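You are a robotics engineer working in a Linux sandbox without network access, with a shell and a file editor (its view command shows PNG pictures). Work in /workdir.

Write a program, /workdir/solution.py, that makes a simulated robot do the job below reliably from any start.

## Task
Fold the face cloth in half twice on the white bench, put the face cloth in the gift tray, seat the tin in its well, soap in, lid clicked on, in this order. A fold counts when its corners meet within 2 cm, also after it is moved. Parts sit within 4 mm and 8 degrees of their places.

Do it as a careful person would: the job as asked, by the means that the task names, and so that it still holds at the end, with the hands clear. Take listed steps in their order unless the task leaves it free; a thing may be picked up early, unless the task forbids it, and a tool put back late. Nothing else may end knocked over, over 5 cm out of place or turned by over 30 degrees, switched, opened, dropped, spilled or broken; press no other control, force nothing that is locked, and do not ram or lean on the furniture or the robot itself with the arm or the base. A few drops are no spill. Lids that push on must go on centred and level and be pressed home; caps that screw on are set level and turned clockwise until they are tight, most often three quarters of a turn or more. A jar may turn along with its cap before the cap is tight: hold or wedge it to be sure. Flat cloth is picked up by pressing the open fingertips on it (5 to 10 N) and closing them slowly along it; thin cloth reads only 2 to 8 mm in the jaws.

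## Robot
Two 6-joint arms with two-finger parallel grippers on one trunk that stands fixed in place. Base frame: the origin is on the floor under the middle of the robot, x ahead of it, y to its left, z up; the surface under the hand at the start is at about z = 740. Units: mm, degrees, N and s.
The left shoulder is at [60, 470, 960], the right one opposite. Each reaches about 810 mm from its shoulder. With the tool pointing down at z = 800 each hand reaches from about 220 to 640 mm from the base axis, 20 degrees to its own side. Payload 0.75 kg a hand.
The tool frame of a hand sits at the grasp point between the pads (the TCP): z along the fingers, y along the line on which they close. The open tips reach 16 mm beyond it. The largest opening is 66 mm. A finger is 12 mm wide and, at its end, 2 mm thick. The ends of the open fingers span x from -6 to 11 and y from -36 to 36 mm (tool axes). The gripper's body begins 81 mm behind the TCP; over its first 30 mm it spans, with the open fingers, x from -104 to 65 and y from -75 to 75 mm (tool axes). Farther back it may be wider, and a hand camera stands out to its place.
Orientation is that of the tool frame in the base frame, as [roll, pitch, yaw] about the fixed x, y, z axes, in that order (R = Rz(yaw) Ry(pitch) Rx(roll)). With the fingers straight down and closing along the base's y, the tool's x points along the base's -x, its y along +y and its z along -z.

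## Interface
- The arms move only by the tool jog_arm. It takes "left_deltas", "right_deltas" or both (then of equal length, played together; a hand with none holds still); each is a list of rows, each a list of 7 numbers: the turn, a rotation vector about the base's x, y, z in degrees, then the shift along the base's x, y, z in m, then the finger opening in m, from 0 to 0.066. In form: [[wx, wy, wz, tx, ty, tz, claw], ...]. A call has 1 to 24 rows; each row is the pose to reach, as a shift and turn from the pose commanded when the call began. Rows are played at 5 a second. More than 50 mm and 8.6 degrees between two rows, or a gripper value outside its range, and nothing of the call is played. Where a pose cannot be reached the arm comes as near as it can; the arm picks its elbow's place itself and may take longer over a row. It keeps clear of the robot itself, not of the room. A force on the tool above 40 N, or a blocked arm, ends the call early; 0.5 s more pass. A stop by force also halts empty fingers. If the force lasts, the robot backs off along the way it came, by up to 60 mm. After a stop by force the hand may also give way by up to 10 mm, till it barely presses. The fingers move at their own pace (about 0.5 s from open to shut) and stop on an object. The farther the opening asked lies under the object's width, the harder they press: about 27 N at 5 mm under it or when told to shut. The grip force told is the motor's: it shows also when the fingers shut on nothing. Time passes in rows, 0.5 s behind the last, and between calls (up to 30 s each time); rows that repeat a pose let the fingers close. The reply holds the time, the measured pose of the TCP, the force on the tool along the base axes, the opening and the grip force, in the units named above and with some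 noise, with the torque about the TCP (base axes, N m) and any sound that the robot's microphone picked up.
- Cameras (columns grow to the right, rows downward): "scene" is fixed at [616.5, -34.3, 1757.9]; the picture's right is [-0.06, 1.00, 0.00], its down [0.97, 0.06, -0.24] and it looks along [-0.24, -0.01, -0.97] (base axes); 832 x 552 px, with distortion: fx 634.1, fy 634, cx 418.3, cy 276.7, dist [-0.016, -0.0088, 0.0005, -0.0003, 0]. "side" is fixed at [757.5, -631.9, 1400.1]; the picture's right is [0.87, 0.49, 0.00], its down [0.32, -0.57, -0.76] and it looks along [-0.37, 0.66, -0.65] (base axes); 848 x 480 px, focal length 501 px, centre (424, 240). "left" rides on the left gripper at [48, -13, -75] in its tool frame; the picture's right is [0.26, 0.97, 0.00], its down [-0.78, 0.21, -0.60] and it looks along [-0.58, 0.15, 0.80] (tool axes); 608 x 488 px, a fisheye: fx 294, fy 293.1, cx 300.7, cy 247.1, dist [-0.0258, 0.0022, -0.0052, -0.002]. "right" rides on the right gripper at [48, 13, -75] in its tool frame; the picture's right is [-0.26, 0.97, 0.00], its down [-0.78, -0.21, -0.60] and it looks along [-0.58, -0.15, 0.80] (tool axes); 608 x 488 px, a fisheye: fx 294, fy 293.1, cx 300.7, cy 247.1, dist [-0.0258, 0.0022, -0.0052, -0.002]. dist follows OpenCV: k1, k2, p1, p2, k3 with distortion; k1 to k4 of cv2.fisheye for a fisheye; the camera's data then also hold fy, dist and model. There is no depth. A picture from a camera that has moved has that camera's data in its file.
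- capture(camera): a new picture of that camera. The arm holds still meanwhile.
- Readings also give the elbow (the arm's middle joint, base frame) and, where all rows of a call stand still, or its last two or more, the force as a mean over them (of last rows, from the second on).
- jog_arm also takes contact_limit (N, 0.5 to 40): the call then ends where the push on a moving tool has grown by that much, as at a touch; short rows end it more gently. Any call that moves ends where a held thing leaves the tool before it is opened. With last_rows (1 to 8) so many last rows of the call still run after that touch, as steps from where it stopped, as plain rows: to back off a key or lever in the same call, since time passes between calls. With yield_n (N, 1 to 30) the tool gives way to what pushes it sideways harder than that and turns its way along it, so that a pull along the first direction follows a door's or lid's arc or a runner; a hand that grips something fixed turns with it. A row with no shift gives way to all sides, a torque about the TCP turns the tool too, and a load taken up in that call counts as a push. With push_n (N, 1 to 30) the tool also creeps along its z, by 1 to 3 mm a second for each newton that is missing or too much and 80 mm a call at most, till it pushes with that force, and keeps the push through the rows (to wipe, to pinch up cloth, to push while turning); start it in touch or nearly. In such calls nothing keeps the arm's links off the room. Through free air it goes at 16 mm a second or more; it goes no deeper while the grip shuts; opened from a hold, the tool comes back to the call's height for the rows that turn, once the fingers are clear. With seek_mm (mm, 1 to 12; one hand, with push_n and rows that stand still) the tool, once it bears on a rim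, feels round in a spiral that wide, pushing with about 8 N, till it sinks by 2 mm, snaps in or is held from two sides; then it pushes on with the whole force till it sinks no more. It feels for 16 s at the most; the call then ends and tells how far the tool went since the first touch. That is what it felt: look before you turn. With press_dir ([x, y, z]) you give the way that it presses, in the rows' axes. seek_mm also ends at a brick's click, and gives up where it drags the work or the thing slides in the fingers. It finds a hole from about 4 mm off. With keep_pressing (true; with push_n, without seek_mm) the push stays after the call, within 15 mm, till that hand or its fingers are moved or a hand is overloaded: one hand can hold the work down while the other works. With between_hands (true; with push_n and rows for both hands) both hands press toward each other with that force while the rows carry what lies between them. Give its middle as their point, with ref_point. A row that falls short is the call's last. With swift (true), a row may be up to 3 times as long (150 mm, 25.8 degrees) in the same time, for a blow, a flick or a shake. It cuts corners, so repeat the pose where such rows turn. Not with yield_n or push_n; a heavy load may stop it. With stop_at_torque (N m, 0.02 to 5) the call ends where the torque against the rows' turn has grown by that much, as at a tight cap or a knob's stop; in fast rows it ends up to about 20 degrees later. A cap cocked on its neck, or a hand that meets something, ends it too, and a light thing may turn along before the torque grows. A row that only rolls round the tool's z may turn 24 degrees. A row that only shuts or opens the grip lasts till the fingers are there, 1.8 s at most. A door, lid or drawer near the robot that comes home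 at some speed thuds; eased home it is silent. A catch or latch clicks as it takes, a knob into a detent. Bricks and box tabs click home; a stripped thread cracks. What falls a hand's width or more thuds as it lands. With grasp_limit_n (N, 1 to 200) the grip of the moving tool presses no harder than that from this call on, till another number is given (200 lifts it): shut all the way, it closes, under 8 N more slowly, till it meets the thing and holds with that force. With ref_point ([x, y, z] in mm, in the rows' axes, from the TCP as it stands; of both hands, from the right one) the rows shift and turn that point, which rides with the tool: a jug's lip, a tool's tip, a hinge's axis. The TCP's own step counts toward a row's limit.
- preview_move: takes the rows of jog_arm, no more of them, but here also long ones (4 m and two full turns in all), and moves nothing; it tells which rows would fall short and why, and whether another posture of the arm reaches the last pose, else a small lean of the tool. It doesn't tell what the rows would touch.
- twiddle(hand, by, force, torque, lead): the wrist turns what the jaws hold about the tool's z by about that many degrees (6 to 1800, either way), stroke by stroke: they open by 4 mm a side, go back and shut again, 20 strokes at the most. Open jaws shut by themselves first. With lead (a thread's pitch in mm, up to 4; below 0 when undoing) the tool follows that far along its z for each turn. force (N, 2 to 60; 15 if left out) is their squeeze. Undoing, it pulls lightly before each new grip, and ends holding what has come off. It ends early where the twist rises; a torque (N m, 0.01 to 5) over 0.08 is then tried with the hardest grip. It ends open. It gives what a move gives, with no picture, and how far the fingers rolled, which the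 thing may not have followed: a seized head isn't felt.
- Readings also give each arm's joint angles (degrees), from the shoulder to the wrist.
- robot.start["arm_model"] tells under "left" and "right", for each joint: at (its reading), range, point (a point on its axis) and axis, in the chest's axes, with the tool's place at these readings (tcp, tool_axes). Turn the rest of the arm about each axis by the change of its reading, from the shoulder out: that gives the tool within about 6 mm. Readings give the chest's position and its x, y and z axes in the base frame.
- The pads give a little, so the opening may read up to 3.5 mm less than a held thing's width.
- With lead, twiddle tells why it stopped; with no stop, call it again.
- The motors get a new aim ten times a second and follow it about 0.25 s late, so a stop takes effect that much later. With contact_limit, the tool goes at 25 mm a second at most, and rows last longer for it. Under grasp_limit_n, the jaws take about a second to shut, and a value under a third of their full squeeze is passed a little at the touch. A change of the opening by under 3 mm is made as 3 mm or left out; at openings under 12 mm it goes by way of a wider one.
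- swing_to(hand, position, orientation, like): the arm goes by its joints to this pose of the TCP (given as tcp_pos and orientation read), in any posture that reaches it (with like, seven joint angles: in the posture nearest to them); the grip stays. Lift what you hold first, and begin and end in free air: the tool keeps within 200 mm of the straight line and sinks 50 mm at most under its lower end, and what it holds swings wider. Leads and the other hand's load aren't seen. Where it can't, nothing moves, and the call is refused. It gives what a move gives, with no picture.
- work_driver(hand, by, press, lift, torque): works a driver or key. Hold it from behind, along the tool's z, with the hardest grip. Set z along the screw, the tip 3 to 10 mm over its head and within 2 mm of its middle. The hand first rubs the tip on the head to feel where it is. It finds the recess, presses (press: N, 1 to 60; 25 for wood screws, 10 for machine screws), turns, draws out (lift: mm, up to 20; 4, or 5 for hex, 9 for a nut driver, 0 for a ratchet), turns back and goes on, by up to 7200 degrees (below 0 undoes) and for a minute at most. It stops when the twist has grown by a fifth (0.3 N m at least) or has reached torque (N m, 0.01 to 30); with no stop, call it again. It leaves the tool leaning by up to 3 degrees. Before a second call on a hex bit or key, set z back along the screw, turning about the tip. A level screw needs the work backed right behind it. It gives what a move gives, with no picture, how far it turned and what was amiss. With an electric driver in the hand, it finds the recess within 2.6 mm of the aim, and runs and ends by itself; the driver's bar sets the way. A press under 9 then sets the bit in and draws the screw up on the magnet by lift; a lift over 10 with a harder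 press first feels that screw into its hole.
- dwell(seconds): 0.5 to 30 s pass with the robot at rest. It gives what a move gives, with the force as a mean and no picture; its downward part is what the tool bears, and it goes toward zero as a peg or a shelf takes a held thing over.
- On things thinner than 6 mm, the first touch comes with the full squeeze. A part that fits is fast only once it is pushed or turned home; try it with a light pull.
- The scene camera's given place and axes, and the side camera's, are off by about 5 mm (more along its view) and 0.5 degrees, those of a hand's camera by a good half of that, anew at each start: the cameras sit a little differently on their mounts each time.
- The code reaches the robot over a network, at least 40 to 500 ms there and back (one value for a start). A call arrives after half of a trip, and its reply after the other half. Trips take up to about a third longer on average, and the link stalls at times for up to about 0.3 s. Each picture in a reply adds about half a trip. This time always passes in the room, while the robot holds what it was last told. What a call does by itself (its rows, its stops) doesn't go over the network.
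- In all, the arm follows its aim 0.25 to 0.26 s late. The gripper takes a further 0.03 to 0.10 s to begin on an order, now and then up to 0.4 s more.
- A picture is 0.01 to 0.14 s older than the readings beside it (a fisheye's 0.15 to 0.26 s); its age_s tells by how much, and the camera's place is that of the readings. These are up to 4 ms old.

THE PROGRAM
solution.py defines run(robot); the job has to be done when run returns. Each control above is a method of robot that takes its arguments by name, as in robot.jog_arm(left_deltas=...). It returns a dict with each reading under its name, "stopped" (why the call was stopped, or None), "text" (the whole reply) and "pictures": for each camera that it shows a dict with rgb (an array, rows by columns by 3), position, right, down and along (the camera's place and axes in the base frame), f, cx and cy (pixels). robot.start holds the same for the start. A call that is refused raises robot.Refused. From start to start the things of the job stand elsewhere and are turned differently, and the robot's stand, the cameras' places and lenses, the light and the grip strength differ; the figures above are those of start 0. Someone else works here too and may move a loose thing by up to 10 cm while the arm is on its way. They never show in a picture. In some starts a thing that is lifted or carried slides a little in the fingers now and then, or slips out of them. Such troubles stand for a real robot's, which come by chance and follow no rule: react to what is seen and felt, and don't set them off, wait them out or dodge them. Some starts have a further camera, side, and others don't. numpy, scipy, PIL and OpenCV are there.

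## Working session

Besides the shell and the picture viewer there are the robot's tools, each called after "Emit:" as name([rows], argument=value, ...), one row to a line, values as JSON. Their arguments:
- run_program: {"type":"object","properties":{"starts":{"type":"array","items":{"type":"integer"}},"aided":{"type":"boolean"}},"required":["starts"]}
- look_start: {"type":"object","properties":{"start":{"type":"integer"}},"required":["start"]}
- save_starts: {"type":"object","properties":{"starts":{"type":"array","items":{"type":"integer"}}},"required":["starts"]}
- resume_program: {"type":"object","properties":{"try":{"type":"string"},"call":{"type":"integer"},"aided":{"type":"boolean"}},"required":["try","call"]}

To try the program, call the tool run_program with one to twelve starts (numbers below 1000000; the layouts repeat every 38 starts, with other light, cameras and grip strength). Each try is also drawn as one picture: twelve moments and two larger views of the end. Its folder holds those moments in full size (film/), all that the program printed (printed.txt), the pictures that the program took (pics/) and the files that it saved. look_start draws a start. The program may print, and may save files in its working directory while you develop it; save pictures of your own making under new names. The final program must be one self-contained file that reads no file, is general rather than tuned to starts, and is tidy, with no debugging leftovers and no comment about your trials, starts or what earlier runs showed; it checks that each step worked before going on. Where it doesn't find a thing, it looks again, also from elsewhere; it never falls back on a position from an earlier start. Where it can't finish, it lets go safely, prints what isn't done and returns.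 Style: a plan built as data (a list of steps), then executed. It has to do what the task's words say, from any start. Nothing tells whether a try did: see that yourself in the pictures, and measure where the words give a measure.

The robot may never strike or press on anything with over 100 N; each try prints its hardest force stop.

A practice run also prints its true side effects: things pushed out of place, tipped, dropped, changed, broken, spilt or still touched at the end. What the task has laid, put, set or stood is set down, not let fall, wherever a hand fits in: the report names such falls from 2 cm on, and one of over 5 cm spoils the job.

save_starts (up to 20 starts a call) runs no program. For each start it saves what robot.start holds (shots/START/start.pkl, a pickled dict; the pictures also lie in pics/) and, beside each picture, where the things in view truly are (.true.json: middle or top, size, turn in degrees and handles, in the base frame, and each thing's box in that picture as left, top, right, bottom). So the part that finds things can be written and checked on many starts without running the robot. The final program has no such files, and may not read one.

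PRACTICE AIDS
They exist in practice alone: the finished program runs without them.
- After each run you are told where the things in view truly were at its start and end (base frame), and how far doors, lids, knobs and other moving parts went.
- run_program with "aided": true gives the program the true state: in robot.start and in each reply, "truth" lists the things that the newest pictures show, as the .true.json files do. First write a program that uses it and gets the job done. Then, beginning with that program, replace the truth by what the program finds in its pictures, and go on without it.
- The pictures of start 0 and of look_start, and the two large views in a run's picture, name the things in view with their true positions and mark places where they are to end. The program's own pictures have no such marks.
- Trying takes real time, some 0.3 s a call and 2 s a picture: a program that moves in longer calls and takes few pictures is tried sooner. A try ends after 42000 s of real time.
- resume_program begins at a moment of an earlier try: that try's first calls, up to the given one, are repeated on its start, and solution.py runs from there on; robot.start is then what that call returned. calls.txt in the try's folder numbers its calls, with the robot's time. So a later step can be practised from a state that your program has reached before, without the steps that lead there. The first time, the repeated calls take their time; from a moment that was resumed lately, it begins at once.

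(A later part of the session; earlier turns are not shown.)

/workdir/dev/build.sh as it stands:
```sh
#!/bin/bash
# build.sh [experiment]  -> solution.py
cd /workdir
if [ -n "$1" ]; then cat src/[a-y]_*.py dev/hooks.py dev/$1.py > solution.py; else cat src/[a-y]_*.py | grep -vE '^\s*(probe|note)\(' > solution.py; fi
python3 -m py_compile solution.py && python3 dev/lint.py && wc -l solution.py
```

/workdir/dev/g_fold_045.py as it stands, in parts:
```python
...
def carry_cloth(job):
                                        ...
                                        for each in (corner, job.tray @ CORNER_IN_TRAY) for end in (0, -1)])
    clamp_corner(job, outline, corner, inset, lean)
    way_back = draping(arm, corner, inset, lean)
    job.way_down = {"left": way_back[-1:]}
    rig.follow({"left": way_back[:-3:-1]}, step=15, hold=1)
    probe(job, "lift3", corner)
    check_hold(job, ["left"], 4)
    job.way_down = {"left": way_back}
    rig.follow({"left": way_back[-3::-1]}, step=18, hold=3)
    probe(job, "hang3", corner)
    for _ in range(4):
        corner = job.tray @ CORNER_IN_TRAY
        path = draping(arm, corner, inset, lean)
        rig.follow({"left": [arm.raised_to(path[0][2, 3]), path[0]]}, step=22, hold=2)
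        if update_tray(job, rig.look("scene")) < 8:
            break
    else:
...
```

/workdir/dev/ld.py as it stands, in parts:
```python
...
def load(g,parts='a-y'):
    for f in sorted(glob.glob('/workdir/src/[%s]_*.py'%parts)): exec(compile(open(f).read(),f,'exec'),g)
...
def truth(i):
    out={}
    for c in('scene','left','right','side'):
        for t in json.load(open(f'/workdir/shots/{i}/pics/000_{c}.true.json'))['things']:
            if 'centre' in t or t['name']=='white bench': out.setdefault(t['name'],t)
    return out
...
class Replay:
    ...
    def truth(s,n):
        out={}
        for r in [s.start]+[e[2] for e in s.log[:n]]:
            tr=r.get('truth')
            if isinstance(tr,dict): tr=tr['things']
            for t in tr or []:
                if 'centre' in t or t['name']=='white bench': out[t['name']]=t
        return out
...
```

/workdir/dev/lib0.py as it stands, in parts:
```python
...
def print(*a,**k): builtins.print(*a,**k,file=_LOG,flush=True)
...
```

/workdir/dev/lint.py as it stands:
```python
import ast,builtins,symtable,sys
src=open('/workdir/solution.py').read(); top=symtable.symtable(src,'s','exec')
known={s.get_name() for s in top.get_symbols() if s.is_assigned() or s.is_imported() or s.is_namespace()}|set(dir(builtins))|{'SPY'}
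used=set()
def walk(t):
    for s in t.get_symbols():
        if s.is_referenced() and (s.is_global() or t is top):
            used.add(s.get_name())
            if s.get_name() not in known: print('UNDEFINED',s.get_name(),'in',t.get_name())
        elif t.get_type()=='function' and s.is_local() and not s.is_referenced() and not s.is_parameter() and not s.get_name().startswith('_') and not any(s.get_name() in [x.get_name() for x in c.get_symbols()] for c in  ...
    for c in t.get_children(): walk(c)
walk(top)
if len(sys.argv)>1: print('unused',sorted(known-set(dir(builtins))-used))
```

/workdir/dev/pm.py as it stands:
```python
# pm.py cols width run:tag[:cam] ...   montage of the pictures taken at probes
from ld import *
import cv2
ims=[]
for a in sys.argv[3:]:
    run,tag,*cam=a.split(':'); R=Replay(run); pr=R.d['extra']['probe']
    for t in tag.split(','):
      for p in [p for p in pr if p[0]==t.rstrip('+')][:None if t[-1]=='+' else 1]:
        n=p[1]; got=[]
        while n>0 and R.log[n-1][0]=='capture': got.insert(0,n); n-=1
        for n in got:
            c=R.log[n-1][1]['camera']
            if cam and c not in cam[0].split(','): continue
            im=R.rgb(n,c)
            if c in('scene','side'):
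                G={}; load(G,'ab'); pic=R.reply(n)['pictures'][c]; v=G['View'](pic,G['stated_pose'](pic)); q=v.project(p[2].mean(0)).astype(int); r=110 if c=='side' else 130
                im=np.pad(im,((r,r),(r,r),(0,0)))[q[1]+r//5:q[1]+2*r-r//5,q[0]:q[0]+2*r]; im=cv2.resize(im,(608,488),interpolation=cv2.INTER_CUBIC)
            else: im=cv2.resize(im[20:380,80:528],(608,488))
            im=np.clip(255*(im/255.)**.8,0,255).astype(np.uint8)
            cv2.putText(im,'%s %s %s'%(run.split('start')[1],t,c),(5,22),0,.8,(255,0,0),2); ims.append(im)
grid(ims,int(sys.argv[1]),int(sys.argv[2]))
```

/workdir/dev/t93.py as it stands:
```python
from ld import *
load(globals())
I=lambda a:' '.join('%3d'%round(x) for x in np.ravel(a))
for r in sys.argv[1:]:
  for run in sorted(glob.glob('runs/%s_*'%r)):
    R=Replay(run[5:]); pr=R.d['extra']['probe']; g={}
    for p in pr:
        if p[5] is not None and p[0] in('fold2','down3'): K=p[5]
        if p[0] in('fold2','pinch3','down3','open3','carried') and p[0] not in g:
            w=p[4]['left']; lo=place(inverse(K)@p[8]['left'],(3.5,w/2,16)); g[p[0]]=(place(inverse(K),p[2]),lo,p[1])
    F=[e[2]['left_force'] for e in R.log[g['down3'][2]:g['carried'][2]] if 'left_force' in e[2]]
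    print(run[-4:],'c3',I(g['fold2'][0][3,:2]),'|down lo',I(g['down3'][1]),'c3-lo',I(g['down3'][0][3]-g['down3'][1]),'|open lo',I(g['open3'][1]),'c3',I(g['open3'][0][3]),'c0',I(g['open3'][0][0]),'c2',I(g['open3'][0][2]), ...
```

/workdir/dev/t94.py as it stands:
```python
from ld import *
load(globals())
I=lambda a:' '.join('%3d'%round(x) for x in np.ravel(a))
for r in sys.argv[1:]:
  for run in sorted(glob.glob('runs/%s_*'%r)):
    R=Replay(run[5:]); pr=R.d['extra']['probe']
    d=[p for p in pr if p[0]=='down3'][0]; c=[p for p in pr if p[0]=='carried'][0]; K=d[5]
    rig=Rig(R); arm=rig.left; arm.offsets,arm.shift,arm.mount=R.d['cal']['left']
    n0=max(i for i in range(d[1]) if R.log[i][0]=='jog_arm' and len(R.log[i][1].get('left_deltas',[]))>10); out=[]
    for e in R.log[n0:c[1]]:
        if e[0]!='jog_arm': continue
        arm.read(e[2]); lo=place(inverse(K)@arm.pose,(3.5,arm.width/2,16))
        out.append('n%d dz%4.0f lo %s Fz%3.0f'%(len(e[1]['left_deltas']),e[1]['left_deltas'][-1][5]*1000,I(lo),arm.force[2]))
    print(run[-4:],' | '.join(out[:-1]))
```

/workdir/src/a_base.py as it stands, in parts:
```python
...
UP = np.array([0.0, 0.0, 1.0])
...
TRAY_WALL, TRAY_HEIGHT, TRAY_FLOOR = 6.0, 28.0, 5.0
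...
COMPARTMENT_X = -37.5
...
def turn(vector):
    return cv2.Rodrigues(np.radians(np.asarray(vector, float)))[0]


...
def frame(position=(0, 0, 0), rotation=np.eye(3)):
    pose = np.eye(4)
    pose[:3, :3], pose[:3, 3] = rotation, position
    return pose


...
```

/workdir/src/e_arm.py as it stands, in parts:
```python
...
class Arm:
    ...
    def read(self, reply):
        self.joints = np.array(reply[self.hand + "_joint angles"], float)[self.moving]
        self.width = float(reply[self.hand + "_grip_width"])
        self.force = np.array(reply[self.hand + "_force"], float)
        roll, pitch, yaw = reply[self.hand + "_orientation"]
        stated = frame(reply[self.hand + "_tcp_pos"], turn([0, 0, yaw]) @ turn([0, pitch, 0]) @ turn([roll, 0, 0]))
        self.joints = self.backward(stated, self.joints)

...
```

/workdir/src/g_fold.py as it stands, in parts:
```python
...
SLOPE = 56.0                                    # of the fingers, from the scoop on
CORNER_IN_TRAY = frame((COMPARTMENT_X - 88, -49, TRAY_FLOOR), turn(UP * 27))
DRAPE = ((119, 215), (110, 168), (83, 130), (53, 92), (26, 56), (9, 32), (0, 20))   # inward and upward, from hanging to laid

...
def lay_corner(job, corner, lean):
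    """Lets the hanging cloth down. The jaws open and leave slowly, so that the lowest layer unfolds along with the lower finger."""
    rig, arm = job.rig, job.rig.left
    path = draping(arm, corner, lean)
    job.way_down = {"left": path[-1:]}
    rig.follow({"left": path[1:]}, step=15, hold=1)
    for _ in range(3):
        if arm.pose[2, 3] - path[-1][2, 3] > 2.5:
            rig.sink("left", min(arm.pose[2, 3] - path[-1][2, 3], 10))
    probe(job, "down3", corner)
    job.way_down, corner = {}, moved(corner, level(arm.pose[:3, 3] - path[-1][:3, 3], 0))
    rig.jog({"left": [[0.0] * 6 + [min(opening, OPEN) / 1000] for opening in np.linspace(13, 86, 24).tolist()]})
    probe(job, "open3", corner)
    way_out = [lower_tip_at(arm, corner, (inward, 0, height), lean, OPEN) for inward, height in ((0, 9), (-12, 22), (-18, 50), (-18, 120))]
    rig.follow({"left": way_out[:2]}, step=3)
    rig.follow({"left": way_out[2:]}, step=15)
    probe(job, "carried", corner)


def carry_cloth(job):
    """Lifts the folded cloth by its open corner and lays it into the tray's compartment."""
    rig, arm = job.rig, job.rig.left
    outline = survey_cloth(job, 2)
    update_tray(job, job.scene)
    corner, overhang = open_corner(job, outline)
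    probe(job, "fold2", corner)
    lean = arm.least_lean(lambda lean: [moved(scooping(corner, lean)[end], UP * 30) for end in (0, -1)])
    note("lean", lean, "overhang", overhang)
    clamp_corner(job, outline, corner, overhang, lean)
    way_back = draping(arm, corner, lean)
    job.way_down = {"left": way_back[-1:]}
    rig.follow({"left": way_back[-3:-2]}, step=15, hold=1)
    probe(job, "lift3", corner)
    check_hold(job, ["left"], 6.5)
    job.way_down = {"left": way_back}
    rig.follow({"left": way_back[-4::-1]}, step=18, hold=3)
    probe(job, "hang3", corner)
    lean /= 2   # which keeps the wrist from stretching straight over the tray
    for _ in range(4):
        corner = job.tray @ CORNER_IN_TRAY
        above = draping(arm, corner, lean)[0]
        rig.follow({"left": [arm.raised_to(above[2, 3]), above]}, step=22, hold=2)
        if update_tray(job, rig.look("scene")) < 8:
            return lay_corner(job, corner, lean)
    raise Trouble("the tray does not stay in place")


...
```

```bash
cd /workdir; python3 dev/t93.py 047; python3 dev/t94.py 047 | cut -c1-200; python3 dev/t68.py 047 | cut -d'|' -f2,5-;
cat > dev/t95.py <<'EOF'
from ld import *
load(globals())
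I=lambda a:' '.join('%3d'%round(x) for x in np.ravel(a))
for run in sorted(glob.glob('runs/%s_*'%sys.argv[1])):
    R=Replay(run[5:]); pr=R.d['extra']['probe']; n0=[p for p in pr if p[0]=='hang3'][0][1]; n1=[p for p in pr if p[0]=='carried'][0][1]
    t0=np.array(R.truth(n0)['gift tray']['centre'])
    print(run[-4:],' | '.join('n%d %s'%(len(R.log[n-1][1].get('left_deltas',[])),I((np.array(R.truth(n)['gift tray']['centre'])-t0)[:2])) for n in range(n0+2,n1+1) if R.log[n-1][0]=='jog_arm'))
EOF
python3 dev/t95.py 047
```

```text
2090 c3  -1  -2 |down lo  41  -2  20 c3-lo   0  -8   0 |open lo  20  -4   5 c3  20 -19   3 c0  15 -12  14 c2  13  -2  37 |end c3   3 -23   3 c2  -8 -11  20 F  -2  -1   6
2091 c3  -1   3 |down lo  38  -1  21 c3-lo   2   1  -3 |open lo  16  -3   5 c3  21  -6   3 c0  15  -2  11 c2   6   3  37 |end c3   9  -9   3 c2 -11  -2  21 F   0  -1   4
2092 c3  -2   5 |down lo  39  -4  20 c3-lo   1   3  -1 |open lo  20  -4   5 c3  24  -2   6 c0  16  -9  16 c2  14  -5  46 |end c3  -3 -10   3 c2 -10 -11  23 F  -1  -2   6
2097 c3   0   2 |down lo  42  -6  21 c3-lo   3  -3  -3 |open lo  20  -7   4 c3  32 -10   2 c0  11 -13  22 c2  10  -6  35 |end c3  23 -10   2 c2  -2  -6  32 F   0  -2   5
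2098 c3  -1   2 |down lo  39  -3  19 c3-lo   2  -2  -1 |open lo  19  -3   5 c3  24  -6   4 c0  18  -9  13 c2  11   0  38 |end c3  -4 -14   3 c2 -13  -6  22 F   2  -2   6
2107 c3  -3   5 |down lo  39  -1  21 c3-lo   2  -6  -3 |open lo  18  -2   5 c3  21  -9   3 c0  15  -9  14 c2   9  -3  29 |end c3  -5 -19   3 c2 -11 -11  21 F   2   0   6
2108 c3   0   7 |down lo  39  -2  20 c3-lo  -1   1   1 |open lo  18  -4   5 c3  19  -3   8 c0  12  -9  18 c2   9  -6  42 |end c3 -11 -12   3 c2 -14 -12  23 F   2  -1   7
2110 c3   0   1 |down lo  39  -1  21 c3-lo   1   5   2 |open lo  17  -1   6 c3  20   3   8 c0  11  -3  19 c2  13   7  45 |end c3  -7  -9   3 c2 -12  -4  23 F   2  -2   6
2111 c3   0   7 |down lo  42  -5  19 c3-lo   1   1   2 |open lo  20  -5   3 c3  27  -5   2 c0   5 -22  27 c2  11 -15  36 |end c3  25  -5   2 c2   7 -16  31 F   1   0   5
2119 c3   1   3 |down lo  40  -4  21 c3-lo   2   1   0 |open lo  18  -4   4 c3  28 -13   3 c0  19 -17  14 c2  22  -7  30 |end c3  20 -15   3 c2  13  -8  29 F   0  -1   4
2125 c3   3   3 |down lo  40  -4  20 c3-lo   1  -3  -2 |open lo  20  -4   5 c3  29  -9   2 c0   9 -10  23 c2  16  -8  31 |end c3  16 -12   2 c2   2 -11  29 F   1  -2   4
2127 c3  -2   2 |down lo  39  -1  20 c3-lo   2  -6   0 |open lo  18  -2   4 c3  21  -8   5 c0  11  -8  18 c2  13  -2  36 |end c3   3 -16   3 c2  -2  -4  23 F   0  -1   6
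2090 n20 dz-217 lo  42  -2  27 Fz  4 | n6 dz  -6 lo  41  -2  21 Fz  4 | n24 dz   0 lo  20  -4   5 Fz  6 | n13 dz  22 lo -17  -7  16 Fz -5
2091 n20 dz-212 lo  40   0  25 Fz  3 | n6 dz  -5 lo  38  -1  21 Fz  3 | n24 dz   0 lo  17  -2   5 Fz  4 | n13 dz  23 lo -19  -3  20 Fz -6
2092 n21 dz-212 lo  39  -3  24 Fz  2 | n6 dz  -4 lo  39  -3  20 Fz  3 | n24 dz   0 lo  20  -4   5 Fz  6 | n14 dz  23 lo -17  -8  16 Fz -4
2097 n21 dz-217 lo  42  -6  24 Fz  4 | n6 dz  -4 lo  42  -6  21 Fz  4 | n24 dz   0 lo  20  -7   4 Fz  5 | n13 dz  24 lo -17 -10  16 Fz -5
2098 n21 dz-213 lo  40  -3  28 Fz  4 | n6 dz  -8 lo  39  -3  19 Fz  4 | n24 dz   0 lo  19  -4   5 Fz  6 | n14 dz  23 lo -22  -6  16 Fz -6
2107 n21 dz-212 lo  41  -1  27 Fz  3 | n6 dz  -7 lo  40  -1  21 Fz  4 | n24 dz   0 lo  18  -1   5 Fz  6 | n13 dz  23 lo -21  -6  15 Fz -5
2108 n20 dz-203 lo  39  -2  27 Fz  3 | n6 dz  -7 lo  39  -2  20 Fz  3 | n24 dz   0 lo  19  -4   5 Fz  7 | n13 dz  23 lo -20  -6  14 Fz -5
2110 n20 dz-208 lo  41  -2  29 Fz  2 | n6 dz  -9 lo  39  -1  21 Fz  4 | n24 dz   0 lo  17   0   6 Fz  6 | n13 dz  22 lo -19  -5  17 Fz -6
2111 n21 dz-208 lo  43  -3  24 Fz  3 | n6 dz  -4 lo  43  -4  20 Fz  4 | n24 dz   0 lo  21  -5   3 Fz  5 | n13 dz  27 lo -11 -11  16 Fz -5
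2119 n21 dz-208 lo  42  -4  28 Fz  4 | n6 dz  -8 lo  41  -4  21 Fz  5 | n24 dz   0 lo  19  -4   4 Fz  4 | n13 dz  25 lo -15 -10  16 Fz -5
2125 n20 dz-210 lo  41  -4  24 Fz  2 | n6 dz  -4 lo  40  -4  20 Fz  3 | n24 dz   0 lo  20  -4   4 Fz  4 | n13 dz  24 lo -16  -9  17 Fz -4
2127 n21 dz-214 lo  40  -1  31 Fz  3 | n6 dz -10 lo  40  -1  21 Fz  4 | n24 dz   0 lo  18  -2   5 Fz  6 | n13 dz  24 lo -19  -6  17 Fz -5
st|before c3 c0 c1 (xy rel c2)|dx 3 0 1|dy 3 0 1|mean|z|spread
2090.0| -7  -7 -10  -7  -8  -7| 18   9   5| -5  -3  -2| -5 -15|  3   5  10  20| 12  17
2091.0|  1  -2  -1   0  -6 -11| 19  10   8| -5  -3  -2|  0  -5|  3   6   7  21| 13  21
2092.0| -6   1  -9  -5  -6  -7| 12   5   4| -1  -1  -1| -8  -8|  3   6  14  23| 10  13
2097.0| -4  -3  -9  -3  -7 -11| 29   9   5| -1  -4   0|  3  -4|  2  15  19  32| 13  29
2098.0| -7  -5  -8  -6  -7 -11| 16   8   3| -3  -2  -1| -9  -8|  3   7  11  22| 13  14
2107.0| -6  -2  -9  -4  -1 -10| 13   8   4| -6  -3  -3| -7 -15|  3   7  16  21| 10  13
2108.0| -6   7  -9   1  -3  -7| 10   5   3| -7  -4  -3|-12 -11|  3   8  13  23| 14  11
2110.0| -7   0 -14  -7  -9  -5| 12   8   4| -5  -3  -3|-11  -7|  3   6  15  23| 16  12
2111.0| -5   6 -12  -2  -6  -1| 23   4   4|  5  -4  -2|  8  -9|  2  17  23  31| 12  32
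2119.0| -4   1  -7  -5  -2  -7| 11   4   1| -7  -6  -4| 15  -9|  3  13  23  29|  9  11
2125.0| -8   1 -14  -1  -6  -7| 22   5   1| -2  -3  -1|  3  -8|  2  15  23  29| 14  23
2127.0|-10  -4 -13  -6  -6 -11| 15  10   5| -7  -5  -4|  0 -10|  3   8  14  23| 14  15
2090 n20   0   0 | n6   0   0 | n24   0   0 | n13  -7  17 | n8  -7  17
2091 n20   0   0 | n6   0   0 | n24   0   1 | n13  -6  14 | n8  -6  14
2092 n1   0   0 | n21   0   0 | n6   0   0 | n24   0   0 | n14  -6  15 | n8  -6  15
2097 n21   0   0 | n6   0   0 | n24   0   0 | n13  -3  12 | n8  -3  12
2098 n21   0   0 | n6   0   0 | n24  -1   1 | n14 -12  20 | n8 -12  20
2107 n21   0   0 | n6   0   0 | n24   0   0 | n13 -10  18 | n8 -10  18
2108 n1   0   0 | n20   0   0 | n6   0   0 | n24   0   0 | n13 -11  17 | n8 -11  18
2110 n20   0   0 | n6   0   0 | n24  -1   1 | n13 -14  14 | n8 -14  14
2111 n3   0   0 | n21   0   0 | n6   0   0 | n24   0   0 | n13  -1   5 | n8  -1   5
2119 n21   0   0 | n6   0   0 | n24   0   0 | n13  -4  11 | n8  -4  11
2125 n20   0   0 | n6   0   0 | n24   0   0 | n13  -7  14 | n8  -7  14
2127 n21   0   0 | n6   0   0 | n24   0   0 | n13  -5  13 | n8  -5  13
```

```bash
cd /workdir; grep -n -A22 "def finger_bodies" src/*.py | cut -d- -f3- | head -40; python3 dev/pm.py 3 400 047_start2097:down3,open3,carried 047_start2111:down3,open3,carried 047_start2108:down3,open3,carried
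```

```text
src/b_view.py:208:def finger_bodies(opening):
    """Corners of convex bodies that hold the fingers and their knuckles, in the tool frame."""
    blade = [(10, -1.2, 17), (-2.5, -1.2, 17), (10, 2, 17), (-2.5, 2, 17), (22, -1.2, -45), (-24, 3, -45),
             (23, 30, -45), (-24, 30, -45)]
    knuckle = [(21, -1.2, -29), (21, 26, -29), (-24, 3, -45), (-24, 40, -40), (24, -1.2, -70), (24, 45, -70),
               (-40, 3, -70), (-40, 60, -70)]
    return [(np.array(body) + [0, opening / 2, 0]) * [1, side, 1] for body in (blade, knuckle) for side in (-1, 1)]


# ---------------------------------------------------------------- the tray

def tray_outline(eye):
    """The edges between tray and bench, anticlockwise."""
    x, y = TRAY_HALF
    right, left = (0 if side * eye[1] > y else TRAY_HEIGHT for side in (-1, 1))
    closed, low = 0 if eye[0] < -x else TRAY_HEIGHT, 0 if eye[0] > x else BLOCK_HEIGHT
    sides = (((5 - x, -y, right), (x - 5, -y, right), 48), ((x, 12 - y, low), (x, y - 12, low), 34),
             ((x - 5, y, left), (5 - x, y, left), 48), ((-x, y - 5, closed), (-x, 5 - y, closed), 34))
    return [line(*side, "brown", -1) for side in sides]


def tray_edges(eye):
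    x, y, top = TRAY_HALF[0] - TRAY_WALL, TRAY_HALF[1] - TRAY_WALL, TRAY_HEIGHT
```

View /workdir/dev/img/a.png

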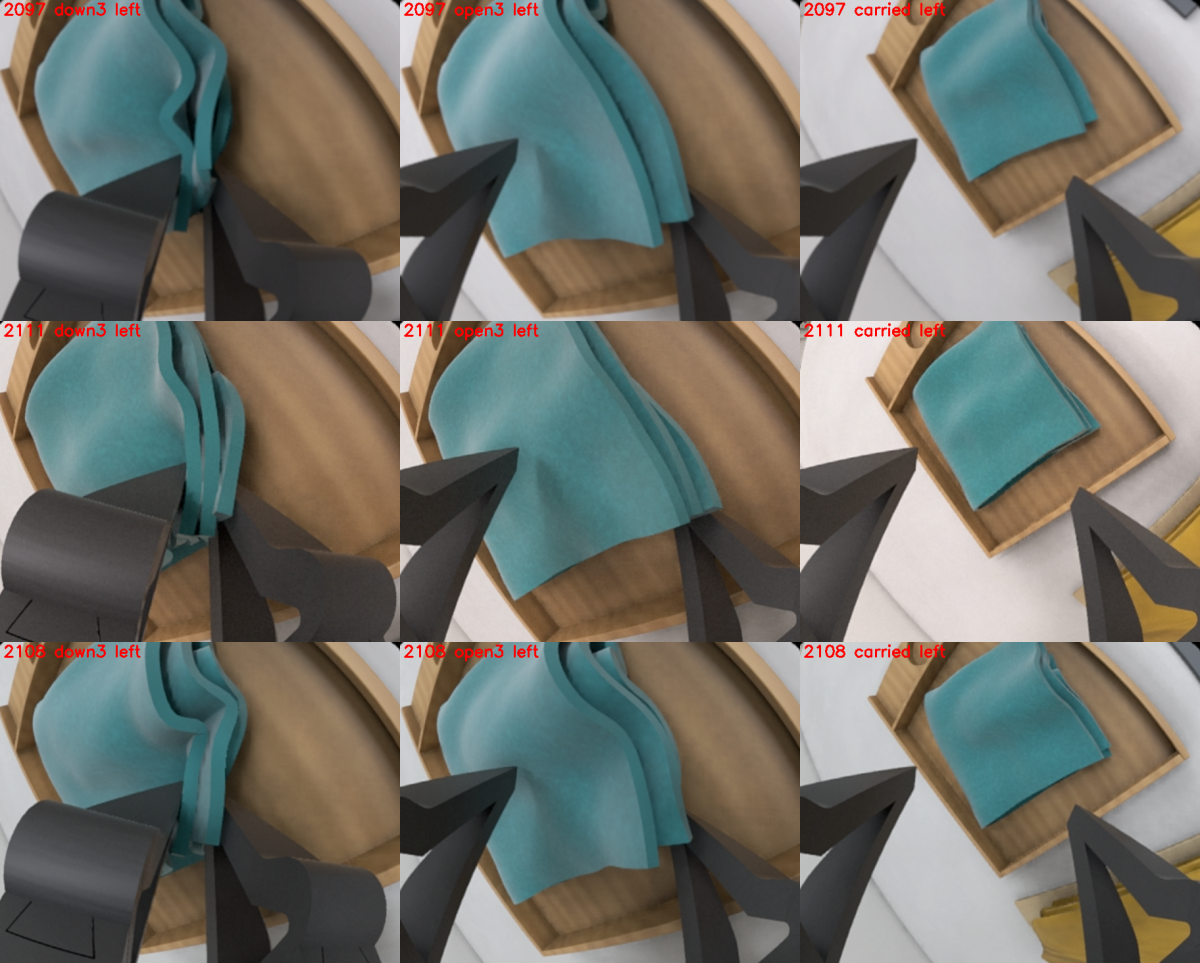

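```bash
cd /workdir; python3 - <<'EOF'
s=open('src/g_fold.py').read()
s=s.replace("frame((COMPARTMENT_X - 88, -49, TRAY_FLOOR), turn(UP * 27))","frame((COMPARTMENT_X - 83, -49, TRAY_FLOOR), turn(UP * 27))")
s=s.replace("(26, 56), (9, 32), (0, 20))   # inward","(26, 58), (9, 34))   # inward")
s=s.replace("((0, 9), (-12, 22), (-18, 50), (-18, 120))","((6, 21), (-10, 32), (-18, 60), (-18, 120))")
s=s.replace("way_back[-3:-2]","way_back[-2:-1]").replace("way_back[-4::-1]","way_back[-3::-1]")
open('src/g_fold.py','w').write(s)
EOF
dev/build.sh x23
```

```text
1795 solution.py
```

Emit:
run_program(starts=[2128,2129,2130,2135,2136,2145,2146,2148,2149,2157,2163,2165], aided=true)

```text
start 2128: the program ran to its end; ended at 139 s after 81 calls; force stops 0; side effects: none; picture: runs/048_start2128/film.png
truly, at the start (base frame, mm): face cloth middle [528.0, -172.0, 743.0], its own corners [[333.0, -66.0, 743.0], [420.0, -355.0, 743.0], [712.0, -274.0, 743.0], [626.0, 15.0, 743.0]], 100% lying open; white bench top [680.0, 190.0, 740.0], turned -90.0 degrees; gift tray top [572.0, 247.0, 745.0], turned -95.0 degrees; gift tray middle [569.0, 210.0, 754.0], turned -95.0 degrees; soap tin middle [330.0, 313.0, 760.0], turned -129.0 degrees; round soap middle [366.0, 205.0, 758.0], turned 90.0 degrees; soap tin lid middle [318.0, 130.0, 752.0], turned -172.0 degrees; tin board middle [366.0, 205.0, 743.0], turned -90.0 degrees; folded yellow t-shirt middle [504.0, 556.0, 775.0], turned -89.0 degrees; folded yellow t-shirt middle [521.0, 561.0, 755.0], turned -91.0 degrees; shirt board middle [510.0, 560.0, 743.0], turned -90.0 degrees
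truly, at the end (base frame, mm): face cloth middle [572.0, 240.0, 761.0], its own corners [[522.0, 325.0, 752.0], [519.0, 322.0, 758.0], [536.0, 327.0, 766.0], [523.0, 316.0, 748.0]], 26% lying open; white bench top [680.0, 190.0, 740.0], turned -90.0 degrees; gift tray top [572.0, 247.0, 745.0], turned -95.0 degrees; gift tray middle [569.0, 210.0, 754.0], turned -95.0 degrees; soap tin middle [330.0, 313.0, 760.0], turned -129.0 degrees; round soap middle [366.0, 205.0, 758.0], turned 90.0 degrees; soap tin lid middle [318.0, 130.0, 752.0], turned -172.0 degrees; folded yellow t-shirt middle [504.0, 556.0, 775.0], turned -89.0 degrees; folded yellow t-shirt middle [521.0, 561.0, 755.0], turned -91.0 degrees; shirt board middle [510.0, 560.0, 743.0], turned -90.0 degrees; tin board middle [366.0, 205.0, 743.0], turned -90.0 degrees
f16 c17

start 2129: the program ran to its end; ended at 152 s after 91 calls; force stops 0; side effects: none; picture: runs/048_start2129/film.png
truly, at the start (base frame, mm): face cloth middle [504.0, -229.0, 743.0], its own corners [[309.0, -124.0, 743.0], [396.0, -413.0, 743.0], [689.0, -330.0, 743.0], [601.0, -41.0, 743.0]], 100% lying open; white bench top [630.0, 140.0, 740.0], turned -90.0 degrees; gift tray top [532.0, 207.0, 745.0], turned -90.0 degrees; gift tray middle [532.0, 169.0, 754.0], turned -90.0 degrees; soap tin middle [289.0, 269.0, 760.0], turned 101.0 degrees; round soap middle [316.0, 155.0, 758.0], turned 90.0 degrees; soap tin lid middle [293.0, 33.0, 752.0], turned 10.0 degrees; tin board middle [316.0, 155.0, 743.0], turned -90.0 degrees
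truly, at the end (base frame, mm): face cloth middle [535.0, 201.0, 762.0], its own corners [[475.0, 272.0, 748.0], [475.0, 273.0, 755.0], [486.0, 277.0, 768.0], [486.0, 258.0, 748.0]], 26% lying open; white bench top [630.0, 140.0, 740.0], turned -90.0 degrees; gift tray top [532.0, 207.0, 745.0], turned -90.0 degrees; gift tray middle [532.0, 169.0, 754.0], turned -90.0 degrees; soap tin middle [289.0, 269.0, 760.0], turned 101.0 degrees; round soap middle [316.0, 155.0, 758.0], turned 90.0 degrees; soap tin lid middle [293.0, 33.0, 752.0], turned 10.0 degrees; folded yellow t-shirt middle [454.0, 506.0, 775.0], turned -89.0 degrees; folded yellow t-shirt middle [471.0, 511.0, 755.0], turned -91.0 degrees; shirt board middle [460.0, 510.0, 743.0], turned -90.0 degrees; tin board middle [316.0, 155.0, 743.0], turned -90.0 degrees
f13 c19

start 2130: the program ran to its end; ended at 166 s after 97 calls; force stops 0; side effects: none; picture: runs/048_start2130/film.png
truly, at the start (base frame, mm): face cloth middle [535.0, -55.0, 743.0], its own corners [[354.0, 73.0, 743.0], [406.0, -224.0, 743.0], [706.0, -178.0, 743.0], [654.0, 119.0, 743.0]], 100% lying open; white bench top [680.0, 290.0, 740.0], turned -90.0 degrees; gift tray top [560.0, 337.0, 745.0], turned -95.0 degrees; gift tray middle [557.0, 300.0, 754.0], turned -95.0 degrees; soap tin middle [366.0, 395.0, 760.0], turned 90.0 degrees; round soap middle [366.0, 305.0, 758.0], turned 90.0 degrees; soap tin lid middle [340.0, 192.0, 752.0], turned 126.0 degrees; tin board middle [366.0, 305.0, 743.0], turned -90.0 degrees
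truly, at the end (base frame, mm): face cloth middle [565.0, 335.0, 760.0], its own corners [[503.0, 415.0, 751.0], [504.0, 410.0, 759.0], [512.0, 411.0, 770.0], [516.0, 410.0, 748.0]], 27% lying open; white bench top [680.0, 290.0, 740.0], turned -90.0 degrees; gift tray top [560.0, 337.0, 745.0], turned -95.0 degrees; gift tray middle [557.0, 300.0, 754.0], turned -95.0 degrees; soap tin middle [366.0, 395.0, 760.0], turned 90.0 degrees; round soap middle [366.0, 305.0, 758.0], turned 90.0 degrees; soap tin lid middle [340.0, 192.0, 752.0], turned 126.0 degrees; tin board middle [366.0, 305.0, 743.0], turned -90.0 degrees; folded yellow t-shirt middle [504.0, 656.0, 775.0], turned -89.0 degrees; folded yellow t-shirt middle [521.0, 661.0, 755.0], turned -91.0 degrees; shirt board middle [510.0, 660.0, 743.0], turned -90.0 degrees
f14 c13

start 2135: the program ran to its end; ended at 148 s after 89 calls; force stops 0; side effects: none; picture: runs/048_start2135/film.png
truly, at the start (base frame, mm): face cloth middle [561.0, -174.0, 743.0], its own corners [[403.0, -19.0, 743.0], [406.0, -321.0, 743.0], [710.0, -323.0, 743.0], [706.0, -21.0, 743.0]], 100% lying open; white bench top [680.0, 190.0, 740.0], turned -90.0 degrees; gift tray top [570.0, 228.0, 745.0], turned -99.0 degrees; gift tray middle [564.0, 191.0, 754.0], turned -99.0 degrees; soap tin middle [363.0, 273.0, 760.0], turned 89.0 degrees; round soap middle [361.0, 183.0, 758.0], turned 89.0 degrees; soap tin lid middle [316.0, 55.0, 750.0], turned -169.0 degrees; tin board middle [361.0, 183.0, 743.0], turned -91.0 degrees; folded yellow t-shirt middle [504.0, 556.0, 775.0], turned -89.0 degrees; folded yellow t-shirt middle [521.0, 561.0, 755.0], turned -91.0 degrees
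truly, at the end (base frame, mm): face cloth middle [561.0, 217.0, 760.0], its own corners [[528.0, 313.0, 753.0], [519.0, 309.0, 756.0], [533.0, 309.0, 768.0], [528.0, 301.0, 748.0]], 27% lying open; white bench top [680.0, 190.0, 740.0], turned -90.0 degrees; gift tray top [570.0, 228.0, 745.0], turned -99.0 degrees; gift tray middle [564.0, 191.0, 754.0], turned -99.0 degrees; soap tin middle [363.0, 273.0, 760.0], turned 89.0 degrees; round soap middle [361.0, 183.0, 758.0], turned 89.0 degrees; soap tin lid middle [316.0, 55.0, 750.0], turned -169.0 degrees; folded yellow t-shirt middle [504.0, 556.0, 775.0], turned -89.0 degrees; folded yellow t-shirt middle [521.0, 561.0, 755.0], turned -91.0 degrees; shirt board middle [510.0, 560.0, 743.0], turned -90.0 degrees; tin board middle [361.0, 183.0, 743.0], turned -91.0 degrees
f13 c14

start 2136: the program ran to its end; ended at 152 s after 98 calls; force stops 0; side effects: none; picture: runs/048_start2136/film.png
truly, at the start (base frame, mm): face cloth middle [515.0, -216.0, 743.0], its own corners [[352.0, -65.0, 743.0], [365.0, -367.0, 743.0], [668.0, -361.0, 743.0], [656.0, -59.0, 743.0]], 100% lying open; white bench top [680.0, 190.0, 740.0], turned -90.0 degrees; gift tray top [564.0, 229.0, 745.0], turned -83.0 degrees; gift tray middle [569.0, 191.0, 754.0], turned -83.0 degrees; soap tin middle [286.0, 289.0, 756.0], turned -81.0 degrees; round soap middle [351.0, 195.0, 758.0], turned 90.0 degrees; soap tin lid middle [317.0, 109.0, 752.0], turned -119.0 degrees; tin board middle [351.0, 195.0, 743.0], turned -90.0 degrees; folded yellow t-shirt middle [504.0, 556.0, 775.0], turned -89.0 degrees; folded yellow t-shirt middle [521.0, 561.0, 755.0], turned -91.0 degrees; shirt board middle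 [510.0, 560.0, 743.0], turned -90.0 degrees
truly, at the end (base frame, mm): face cloth middle [573.0, 232.0, 763.0], its own corners [[505.0, 286.0, 759.0], [507.0, 295.0, 772.0], [511.0, 299.0, 785.0], [517.0, 282.0, 755.0]], 25% lying open; white bench top [680.0, 190.0, 740.0], turned -90.0 degrees; gift tray top [564.0, 229.0, 745.0], turned -83.0 degrees; gift tray middle [569.0, 191.0, 754.0], turned -83.0 degrees; soap tin middle [286.0, 289.0, 756.0], turned -81.0 degrees; round soap middle [351.0, 195.0, 758.0], turned 90.0 degrees; soap tin lid middle [317.0, 109.0, 752.0], turned -119.0 degrees; folded yellow t-shirt middle [504.0, 556.0, 775.0], turned -89.0 degrees; folded yellow t-shirt middle [521.0, 561.0, 755.0], turned -91.0 degrees; shirt board middle [510.0, 560.0, 743.0], turned -90.0 degrees; tin board middle [351.0, 195.0, 743.0], turned -90.0 degrees
f10 c18

start 2145: the program ran to its end; ended at 145 s after 83 calls; force stops 0; side effects: none; picture: runs/048_start2145/film.png
truly, at the start (base frame, mm): face cloth middle [486.0, -248.0, 743.0], its own corners [[281.0, -165.0, 743.0], [399.0, -442.0, 743.0], [681.0, -328.0, 743.0], [562.0, -51.0, 743.0]], 100% lying open; white bench top [630.0, 140.0, 740.0], turned -90.0 degrees; gift tray top [530.0, 193.0, 745.0], turned -90.0 degrees; gift tray middle [530.0, 156.0, 754.0], turned -90.0 degrees; soap tin middle [291.0, 289.0, 760.0], turned -168.0 degrees; round soap middle [316.0, 155.0, 758.0], turned 90.0 degrees; soap tin lid middle [300.0, 79.0, 752.0], turned -33.0 degrees; tin board middle [316.0, 155.0, 743.0], turned -90.0 degrees; folded yellow t-shirt middle [454.0, 506.0, 775.0], turned -89.0 degrees; folded yellow t-shirt middle [471.0, 511.0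, 755.0], turned -91.0 degrees; shirt board middle [460.0, 510.0, 743.0], turned -90.0 degrees
truly, at the end (base frame, mm): face cloth middle [526.0, 183.0, 761.0], its own corners [[470.0, 271.0, 752.0], [472.0, 262.0, 759.0], [482.0, 264.0, 768.0], [472.0, 258.0, 748.0]], 27% lying open; white bench top [630.0, 140.0, 740.0], turned -90.0 degrees; gift tray top [530.0, 193.0, 745.0], turned -90.0 degrees; gift tray middle [530.0, 156.0, 754.0], turned -90.0 degrees; soap tin middle [291.0, 289.0, 760.0], turned -168.0 degrees; round soap middle [316.0, 155.0, 758.0], turned 90.0 degrees; soap tin lid middle [300.0, 79.0, 752.0], turned -33.0 degrees; folded yellow t-shirt middle [454.0, 506.0, 775.0], turned -89.0 degrees; folded yellow t-shirt middle [471.0, 511.0, 755.0], turned -91.0 degrees; shirt board middle [460.0, 510.0, 743.0], turned -90.0 degrees; tin board middle [316.0, 155.0, 743.0], turned -90.0 degrees
f13 c13

start 2146: the program ran to its end; ended at 162 s after 87 calls; force stops 0; side effects: none; picture: runs/048_start2146/film.png
truly, at the start (base frame, mm): face cloth middle [524.0, -122.0, 743.0], its own corners [[344.0, 7.0, 743.0], [394.0, -291.0, 743.0], [694.0, -246.0, 743.0], [644.0, 51.0, 743.0]], 100% lying open; white bench top [730.0, 290.0, 740.0], turned -90.0 degrees; gift tray top [631.0, 326.0, 745.0], turned -85.0 degrees; gift tray middle [634.0, 289.0, 754.0], turned -85.0 degrees; soap tin middle [392.0, 443.0, 760.0], turned 78.0 degrees; round soap middle [410.0, 316.0, 758.0], turned 91.0 degrees; soap tin lid middle [388.0, 181.0, 751.0], turned 86.0 degrees; tin board middle [410.0, 316.0, 743.0], turned -89.0 degrees; folded yellow t-shirt middle [554.0, 656.0, 775.0], turned -89.0 degrees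; folded yellow t-shirt middle [571.0, 661.0, 755.0], turned -91.0 degrees; shirt board middle [560.0, 660.0, 743.0], turned -90.0 degrees
truly, at the end (base frame, mm): face cloth middle [630.0, 318.0, 762.0], its own corners [[565.0, 393.0, 751.0], [563.0, 382.0, 761.0], [575.0, 390.0, 772.0], [573.0, 385.0, 748.0]], 26% lying open; white bench top [730.0, 290.0, 740.0], turned -90.0 degrees; gift tray top [631.0, 326.0, 745.0], turned -85.0 degrees; gift tray middle [634.0, 289.0, 754.0], turned -85.0 degrees; soap tin middle [392.0, 443.0, 760.0], turned 78.0 degrees; round soap middle [410.0, 316.0, 758.0], turned 91.0 degrees; soap tin lid middle [388.0, 181.0, 751.0], turned 86.0 degrees; tin board middle [410.0, 316.0, 743.0], turned -89.0 degrees; folded yellow t-shirt middle [554.0, 656.0, 775.0], turned -89.0 degrees; folded yellow t-shirt middle [571.0, 661.0, 755.0], turned -91.0 degrees; shirt board middle [560.0, 660.0, 743.0], turned -90.0 degrees
f13 c14

start 2148: the program ran to its end; ended at 180 s after 92 calls; force stops 0; side effects: none; picture: runs/048_start2148/film.png
truly, at the start (base frame, mm): face cloth middle [559.0, -143.0, 743.0], its own corners [[406.0, 17.0, 743.0], [400.0, -285.0, 743.0], [703.0, -296.0, 743.0], [709.0, 5.0, 743.0]], 100% lying open; white bench top [680.0, 190.0, 740.0], turned -90.0 degrees; gift tray top [574.0, 228.0, 745.0], turned -74.0 degrees; gift tray middle [584.0, 192.0, 754.0], turned -74.0 degrees; soap tin middle [312.0, 326.0, 759.0], turned -169.0 degrees; round soap middle [355.0, 215.0, 758.0], turned 87.0 degrees; soap tin lid middle [351.0, 126.0, 752.0], turned 87.0 degrees; tin board middle [355.0, 215.0, 743.0], turned -93.0 degrees; folded yellow t-shirt middle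 [504.0, 556.0, 775.0], turned -89.0 degrees; folded yellow t-shirt middle [521.0, 561.0, 755.0], turned -91.0 degrees; shirt board middle [510.0, 560.0, 743.0], turned -90.0 degrees
truly, at the end (base frame, mm): face cloth middle [579.0, 228.0, 763.0], its own corners [[497.0, 278.0, 763.0], [501.0, 274.0, 775.0], [509.0, 283.0, 777.0], [511.0, 265.0, 749.0]], 25% lying open; white bench top [680.0, 190.0, 740.0], turned -90.0 degrees; gift tray top [574.0, 228.0, 745.0], turned -74.0 degrees; gift tray middle [584.0, 192.0, 754.0], turned -74.0 degrees; soap tin middle [312.0, 326.0, 759.0], turned -169.0 degrees; round soap middle [355.0, 215.0, 758.0], turned 87.0 degrees; soap tin lid middle [351.0, 126.0, 752.0], turned 87.0 degrees; folded yellow t-shirt middle [504.0, 556.0, 775.0], turned -89.0 degrees; folded yellow t-shirt middle [521.0, 561.0, 755.0], turned -91.0 degrees; shirt board middle [510.0, 560.0, 743.0], turned -90.0 degrees; tin board middle [355.0, 215.0, 743.0], turned -93.0 degrees
f11 c19

start 2149: the program ran to its end; ended at 157 s after 88 calls; force stops 0; side effects: none; picture: runs/048_start2149/film.png
truly, at the start (base frame, mm): face cloth middle [504.0, -21.0, 743.0], its own corners [[371.0, 157.0, 743.0], [328.0, -142.0, 743.0], [628.0, -191.0, 743.0], [671.0, 108.0, 743.0]], 100% lying open; white bench top [680.0, 340.0, 740.0], turned -90.0 degrees; gift tray top [582.0, 378.0, 745.0], turned -105.0 degrees; gift tray middle [573.0, 342.0, 754.0], turned -105.0 degrees; soap tin middle [313.0, 426.0, 759.0], turned -143.0 degrees; round soap middle [361.0, 349.0, 758.0], turned 91.0 degrees; soap tin lid middle [307.0, 266.0, 751.0], turned -110.0 degrees; tin board middle [361.0, 349.0, 743.0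], turned -89.0 degrees
truly, at the end (base frame, mm): face cloth middle [591.0, 369.0, 761.0], its own corners [[537.0, 453.0, 752.0], [531.0, 446.0, 758.0], [535.0, 448.0, 765.0], [550.0, 440.0, 748.0]], 26% lying open; white bench top [680.0, 340.0, 740.0], turned -90.0 degrees; gift tray top [582.0, 378.0, 745.0], turned -105.0 degrees; gift tray middle [573.0, 342.0, 754.0], turned -105.0 degrees; soap tin middle [313.0, 426.0, 759.0], turned -143.0 degrees; round soap middle [361.0, 349.0, 758.0], turned 91.0 degrees; soap tin lid middle [307.0, 266.0, 751.0], turned -110.0 degrees; tin board middle [361.0, 349.0, 743.0], turned -89.0 degrees; folded yellow t-shirt middle [504.0, 706.0, 775.0], turned -89.0 degrees; folded yellow t-shirt middle [521.0, 711.0, 755.0], turned -91.0 degrees; shirt board middle [510.0, 710.0, 743.0], turned -90.0 degrees
f17 c19

start 2157: the program ran to its end; ended at 143 s after 83 calls; force stops 0; side effects: none; picture: runs/048_start2157/film.png
truly, at the start (base frame, mm): face cloth middle [501.0, -223.0, 743.0], its own corners [[307.0, -116.0, 743.0], [391.0, -406.0, 743.0], [685.0, -326.0, 743.0], [600.0, -37.0, 743.0]], 100% lying open; white bench top [680.0, 190.0, 740.0], turned -90.0 degrees; gift tray top [571.0, 241.0, 745.0], turned -98.0 degrees; gift tray middle [566.0, 204.0, 754.0], turned -98.0 degrees; soap tin middle [301.0, 266.0, 758.0], turned -138.0 degrees; round soap middle [350.0, 175.0, 758.0], turned 86.0 degrees; soap tin lid middle [344.0, 85.0, 752.0], turned 86.0 degrees; tin board middle [350.0, 175.0, 743.0], turned -94.0 degrees; folded yellow t-shirt middle [504.0, 556.0, 775.0], turned -89.0 degrees
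truly, at the end (base frame, mm): face cloth middle [572.0, 233.0, 760.0], its own corners [[523.0, 320.0, 751.0], [523.0, 318.0, 758.0], [535.0, 320.0, 767.0], [527.0, 307.0, 748.0]], 27% lying open; white bench top [680.0, 190.0, 740.0], turned -90.0 degrees; gift tray top [571.0, 241.0, 745.0], turned -98.0 degrees; gift tray middle [566.0, 204.0, 754.0], turned -98.0 degrees; soap tin middle [301.0, 266.0, 758.0], turned -138.0 degrees; round soap middle [350.0, 175.0, 758.0], turned 86.0 degrees; soap tin lid middle [344.0, 85.0, 752.0], turned 86.0 degrees; folded yellow t-shirt middle [504.0, 556.0, 775.0], turned -89.0 degrees; folded yellow t-shirt middle [521.0, 561.0, 755.0], turned -91.0 degrees; shirt board middle [510.0, 560.0, 743.0], turned -90.0 degrees; tin board middle [350.0, 175.0, 743.0], turned -94.0 degrees
f13 c15

start 2163: the program ran to its end; ended at 156 s after 88 calls; force stops 0; side effects: none; picture: runs/048_start2163/film.png
truly, at the start (base frame, mm): face cloth middle [539.0, -171.0, 743.0], its own corners [[342.0, -70.0, 743.0], [435.0, -357.0, 743.0], [726.0, -268.0, 743.0], [632.0, 19.0, 743.0]], 100% lying open; white bench top [730.0, 240.0, 740.0], turned -90.0 degrees; gift tray top [606.0, 284.0, 745.0], turned -92.0 degrees; gift tray middle [605.0, 247.0, 754.0], turned -92.0 degrees; soap tin middle [355.0, 372.0, 757.0], turned -97.0 degrees; round soap middle [416.0, 255.0, 758.0], turned 90.0 degrees; soap tin lid middle [380.0, 107.0, 750.0], turned -105.0 degrees; tin board middle [416.0, 255.0, 743.0], turned -90.0 degrees; folded yellow t-shirt middle [554.0, 606.0, 775.0], turned -89.0 degrees; folded yellow t-shirt middle [571.0, 611.0, 755.0], turned -91.0 degrees; shirt board middle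 [560.0, 610.0, 743.0], turned -90.0 degrees
truly, at the end (base frame, mm): face cloth middle [609.0, 276.0, 761.0], its own corners [[549.0, 355.0, 752.0], [546.0, 342.0, 761.0], [559.0, 353.0, 772.0], [556.0, 342.0, 748.0]], 26% lying open; white bench top [730.0, 240.0, 740.0], turned -90.0 degrees; gift tray top [606.0, 284.0, 745.0], turned -92.0 degrees; gift tray middle [605.0, 247.0, 754.0], turned -92.0 degrees; soap tin middle [355.0, 372.0, 757.0], turned -97.0 degrees; round soap middle [416.0, 255.0, 758.0], turned 90.0 degrees; soap tin lid middle [380.0, 107.0, 750.0], turned -105.0 degrees; folded yellow t-shirt middle [554.0, 606.0, 775.0], turned -89.0 degrees; folded yellow t-shirt middle [571.0, 611.0, 755.0], turned -91.0 degrees; tin board middle [416.0, 255.0, 743.0], turned -90.0 degrees; shirt board middle [560.0, 610.0, 743.0], turned -90.0 degrees
f13 c17

start 2165: the program ran to its end; ended at 164 s after 89 calls; force stops 0; side effects: none; picture: runs/048_start2165/film.png
truly, at the start (base frame, mm): face cloth middle [532.0, -252.0, 743.0], its own corners [[369.0, -102.0, 743.0], [382.0, -403.0, 743.0], [686.0, -396.0, 743.0], [672.0, -94.0, 743.0]], 100% lying open; white bench top [680.0, 140.0, 740.0], turned -90.0 degrees; gift tray top [575.0, 181.0, 745.0], turned -97.0 degrees; gift tray middle [571.0, 144.0, 754.0], turned -97.0 degrees; soap tin middle [346.0, 227.0, 760.0], turned 19.0 degrees; round soap middle [366.0, 155.0, 758.0], turned 90.0 degrees; soap tin lid middle [333.0, 16.0, 750.0], turned 111.0 degrees; tin board middle [366.0, 155.0, 743.0], turned -90.0 degrees
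truly, at the end (base frame, mm): face cloth middle [574.0, 172.0, 760.0], its own corners [[524.0, 257.0, 750.0], [522.0, 257.0, 756.0], [531.0, 254.0, 768.0], [533.0, 246.0, 748.0]], 26% lying open; white bench top [680.0, 140.0, 740.0], turned -90.0 degrees; gift tray top [575.0, 181.0, 745.0], turned -97.0 degrees; gift tray middle [571.0, 144.0, 754.0], turned -97.0 degrees; soap tin middle [346.0, 227.0, 760.0], turned 19.0 degrees; round soap middle [366.0, 155.0, 758.0], turned 90.0 degrees; soap tin lid middle [333.0, 16.0, 750.0], turned 111.0 degrees; folded yellow t-shirt middle [503.0, 506.0, 775.0], turned -89.0 degrees; folded yellow t-shirt middle [520.0, 511.0, 755.0], turned -91.0 degrees; shirt board middle [510.0, 510.0, 743.0], turned -90.0 degrees; tin board middle [366.0, 155.0, 743.0], turned -90.0 degrees
f14 c15
```

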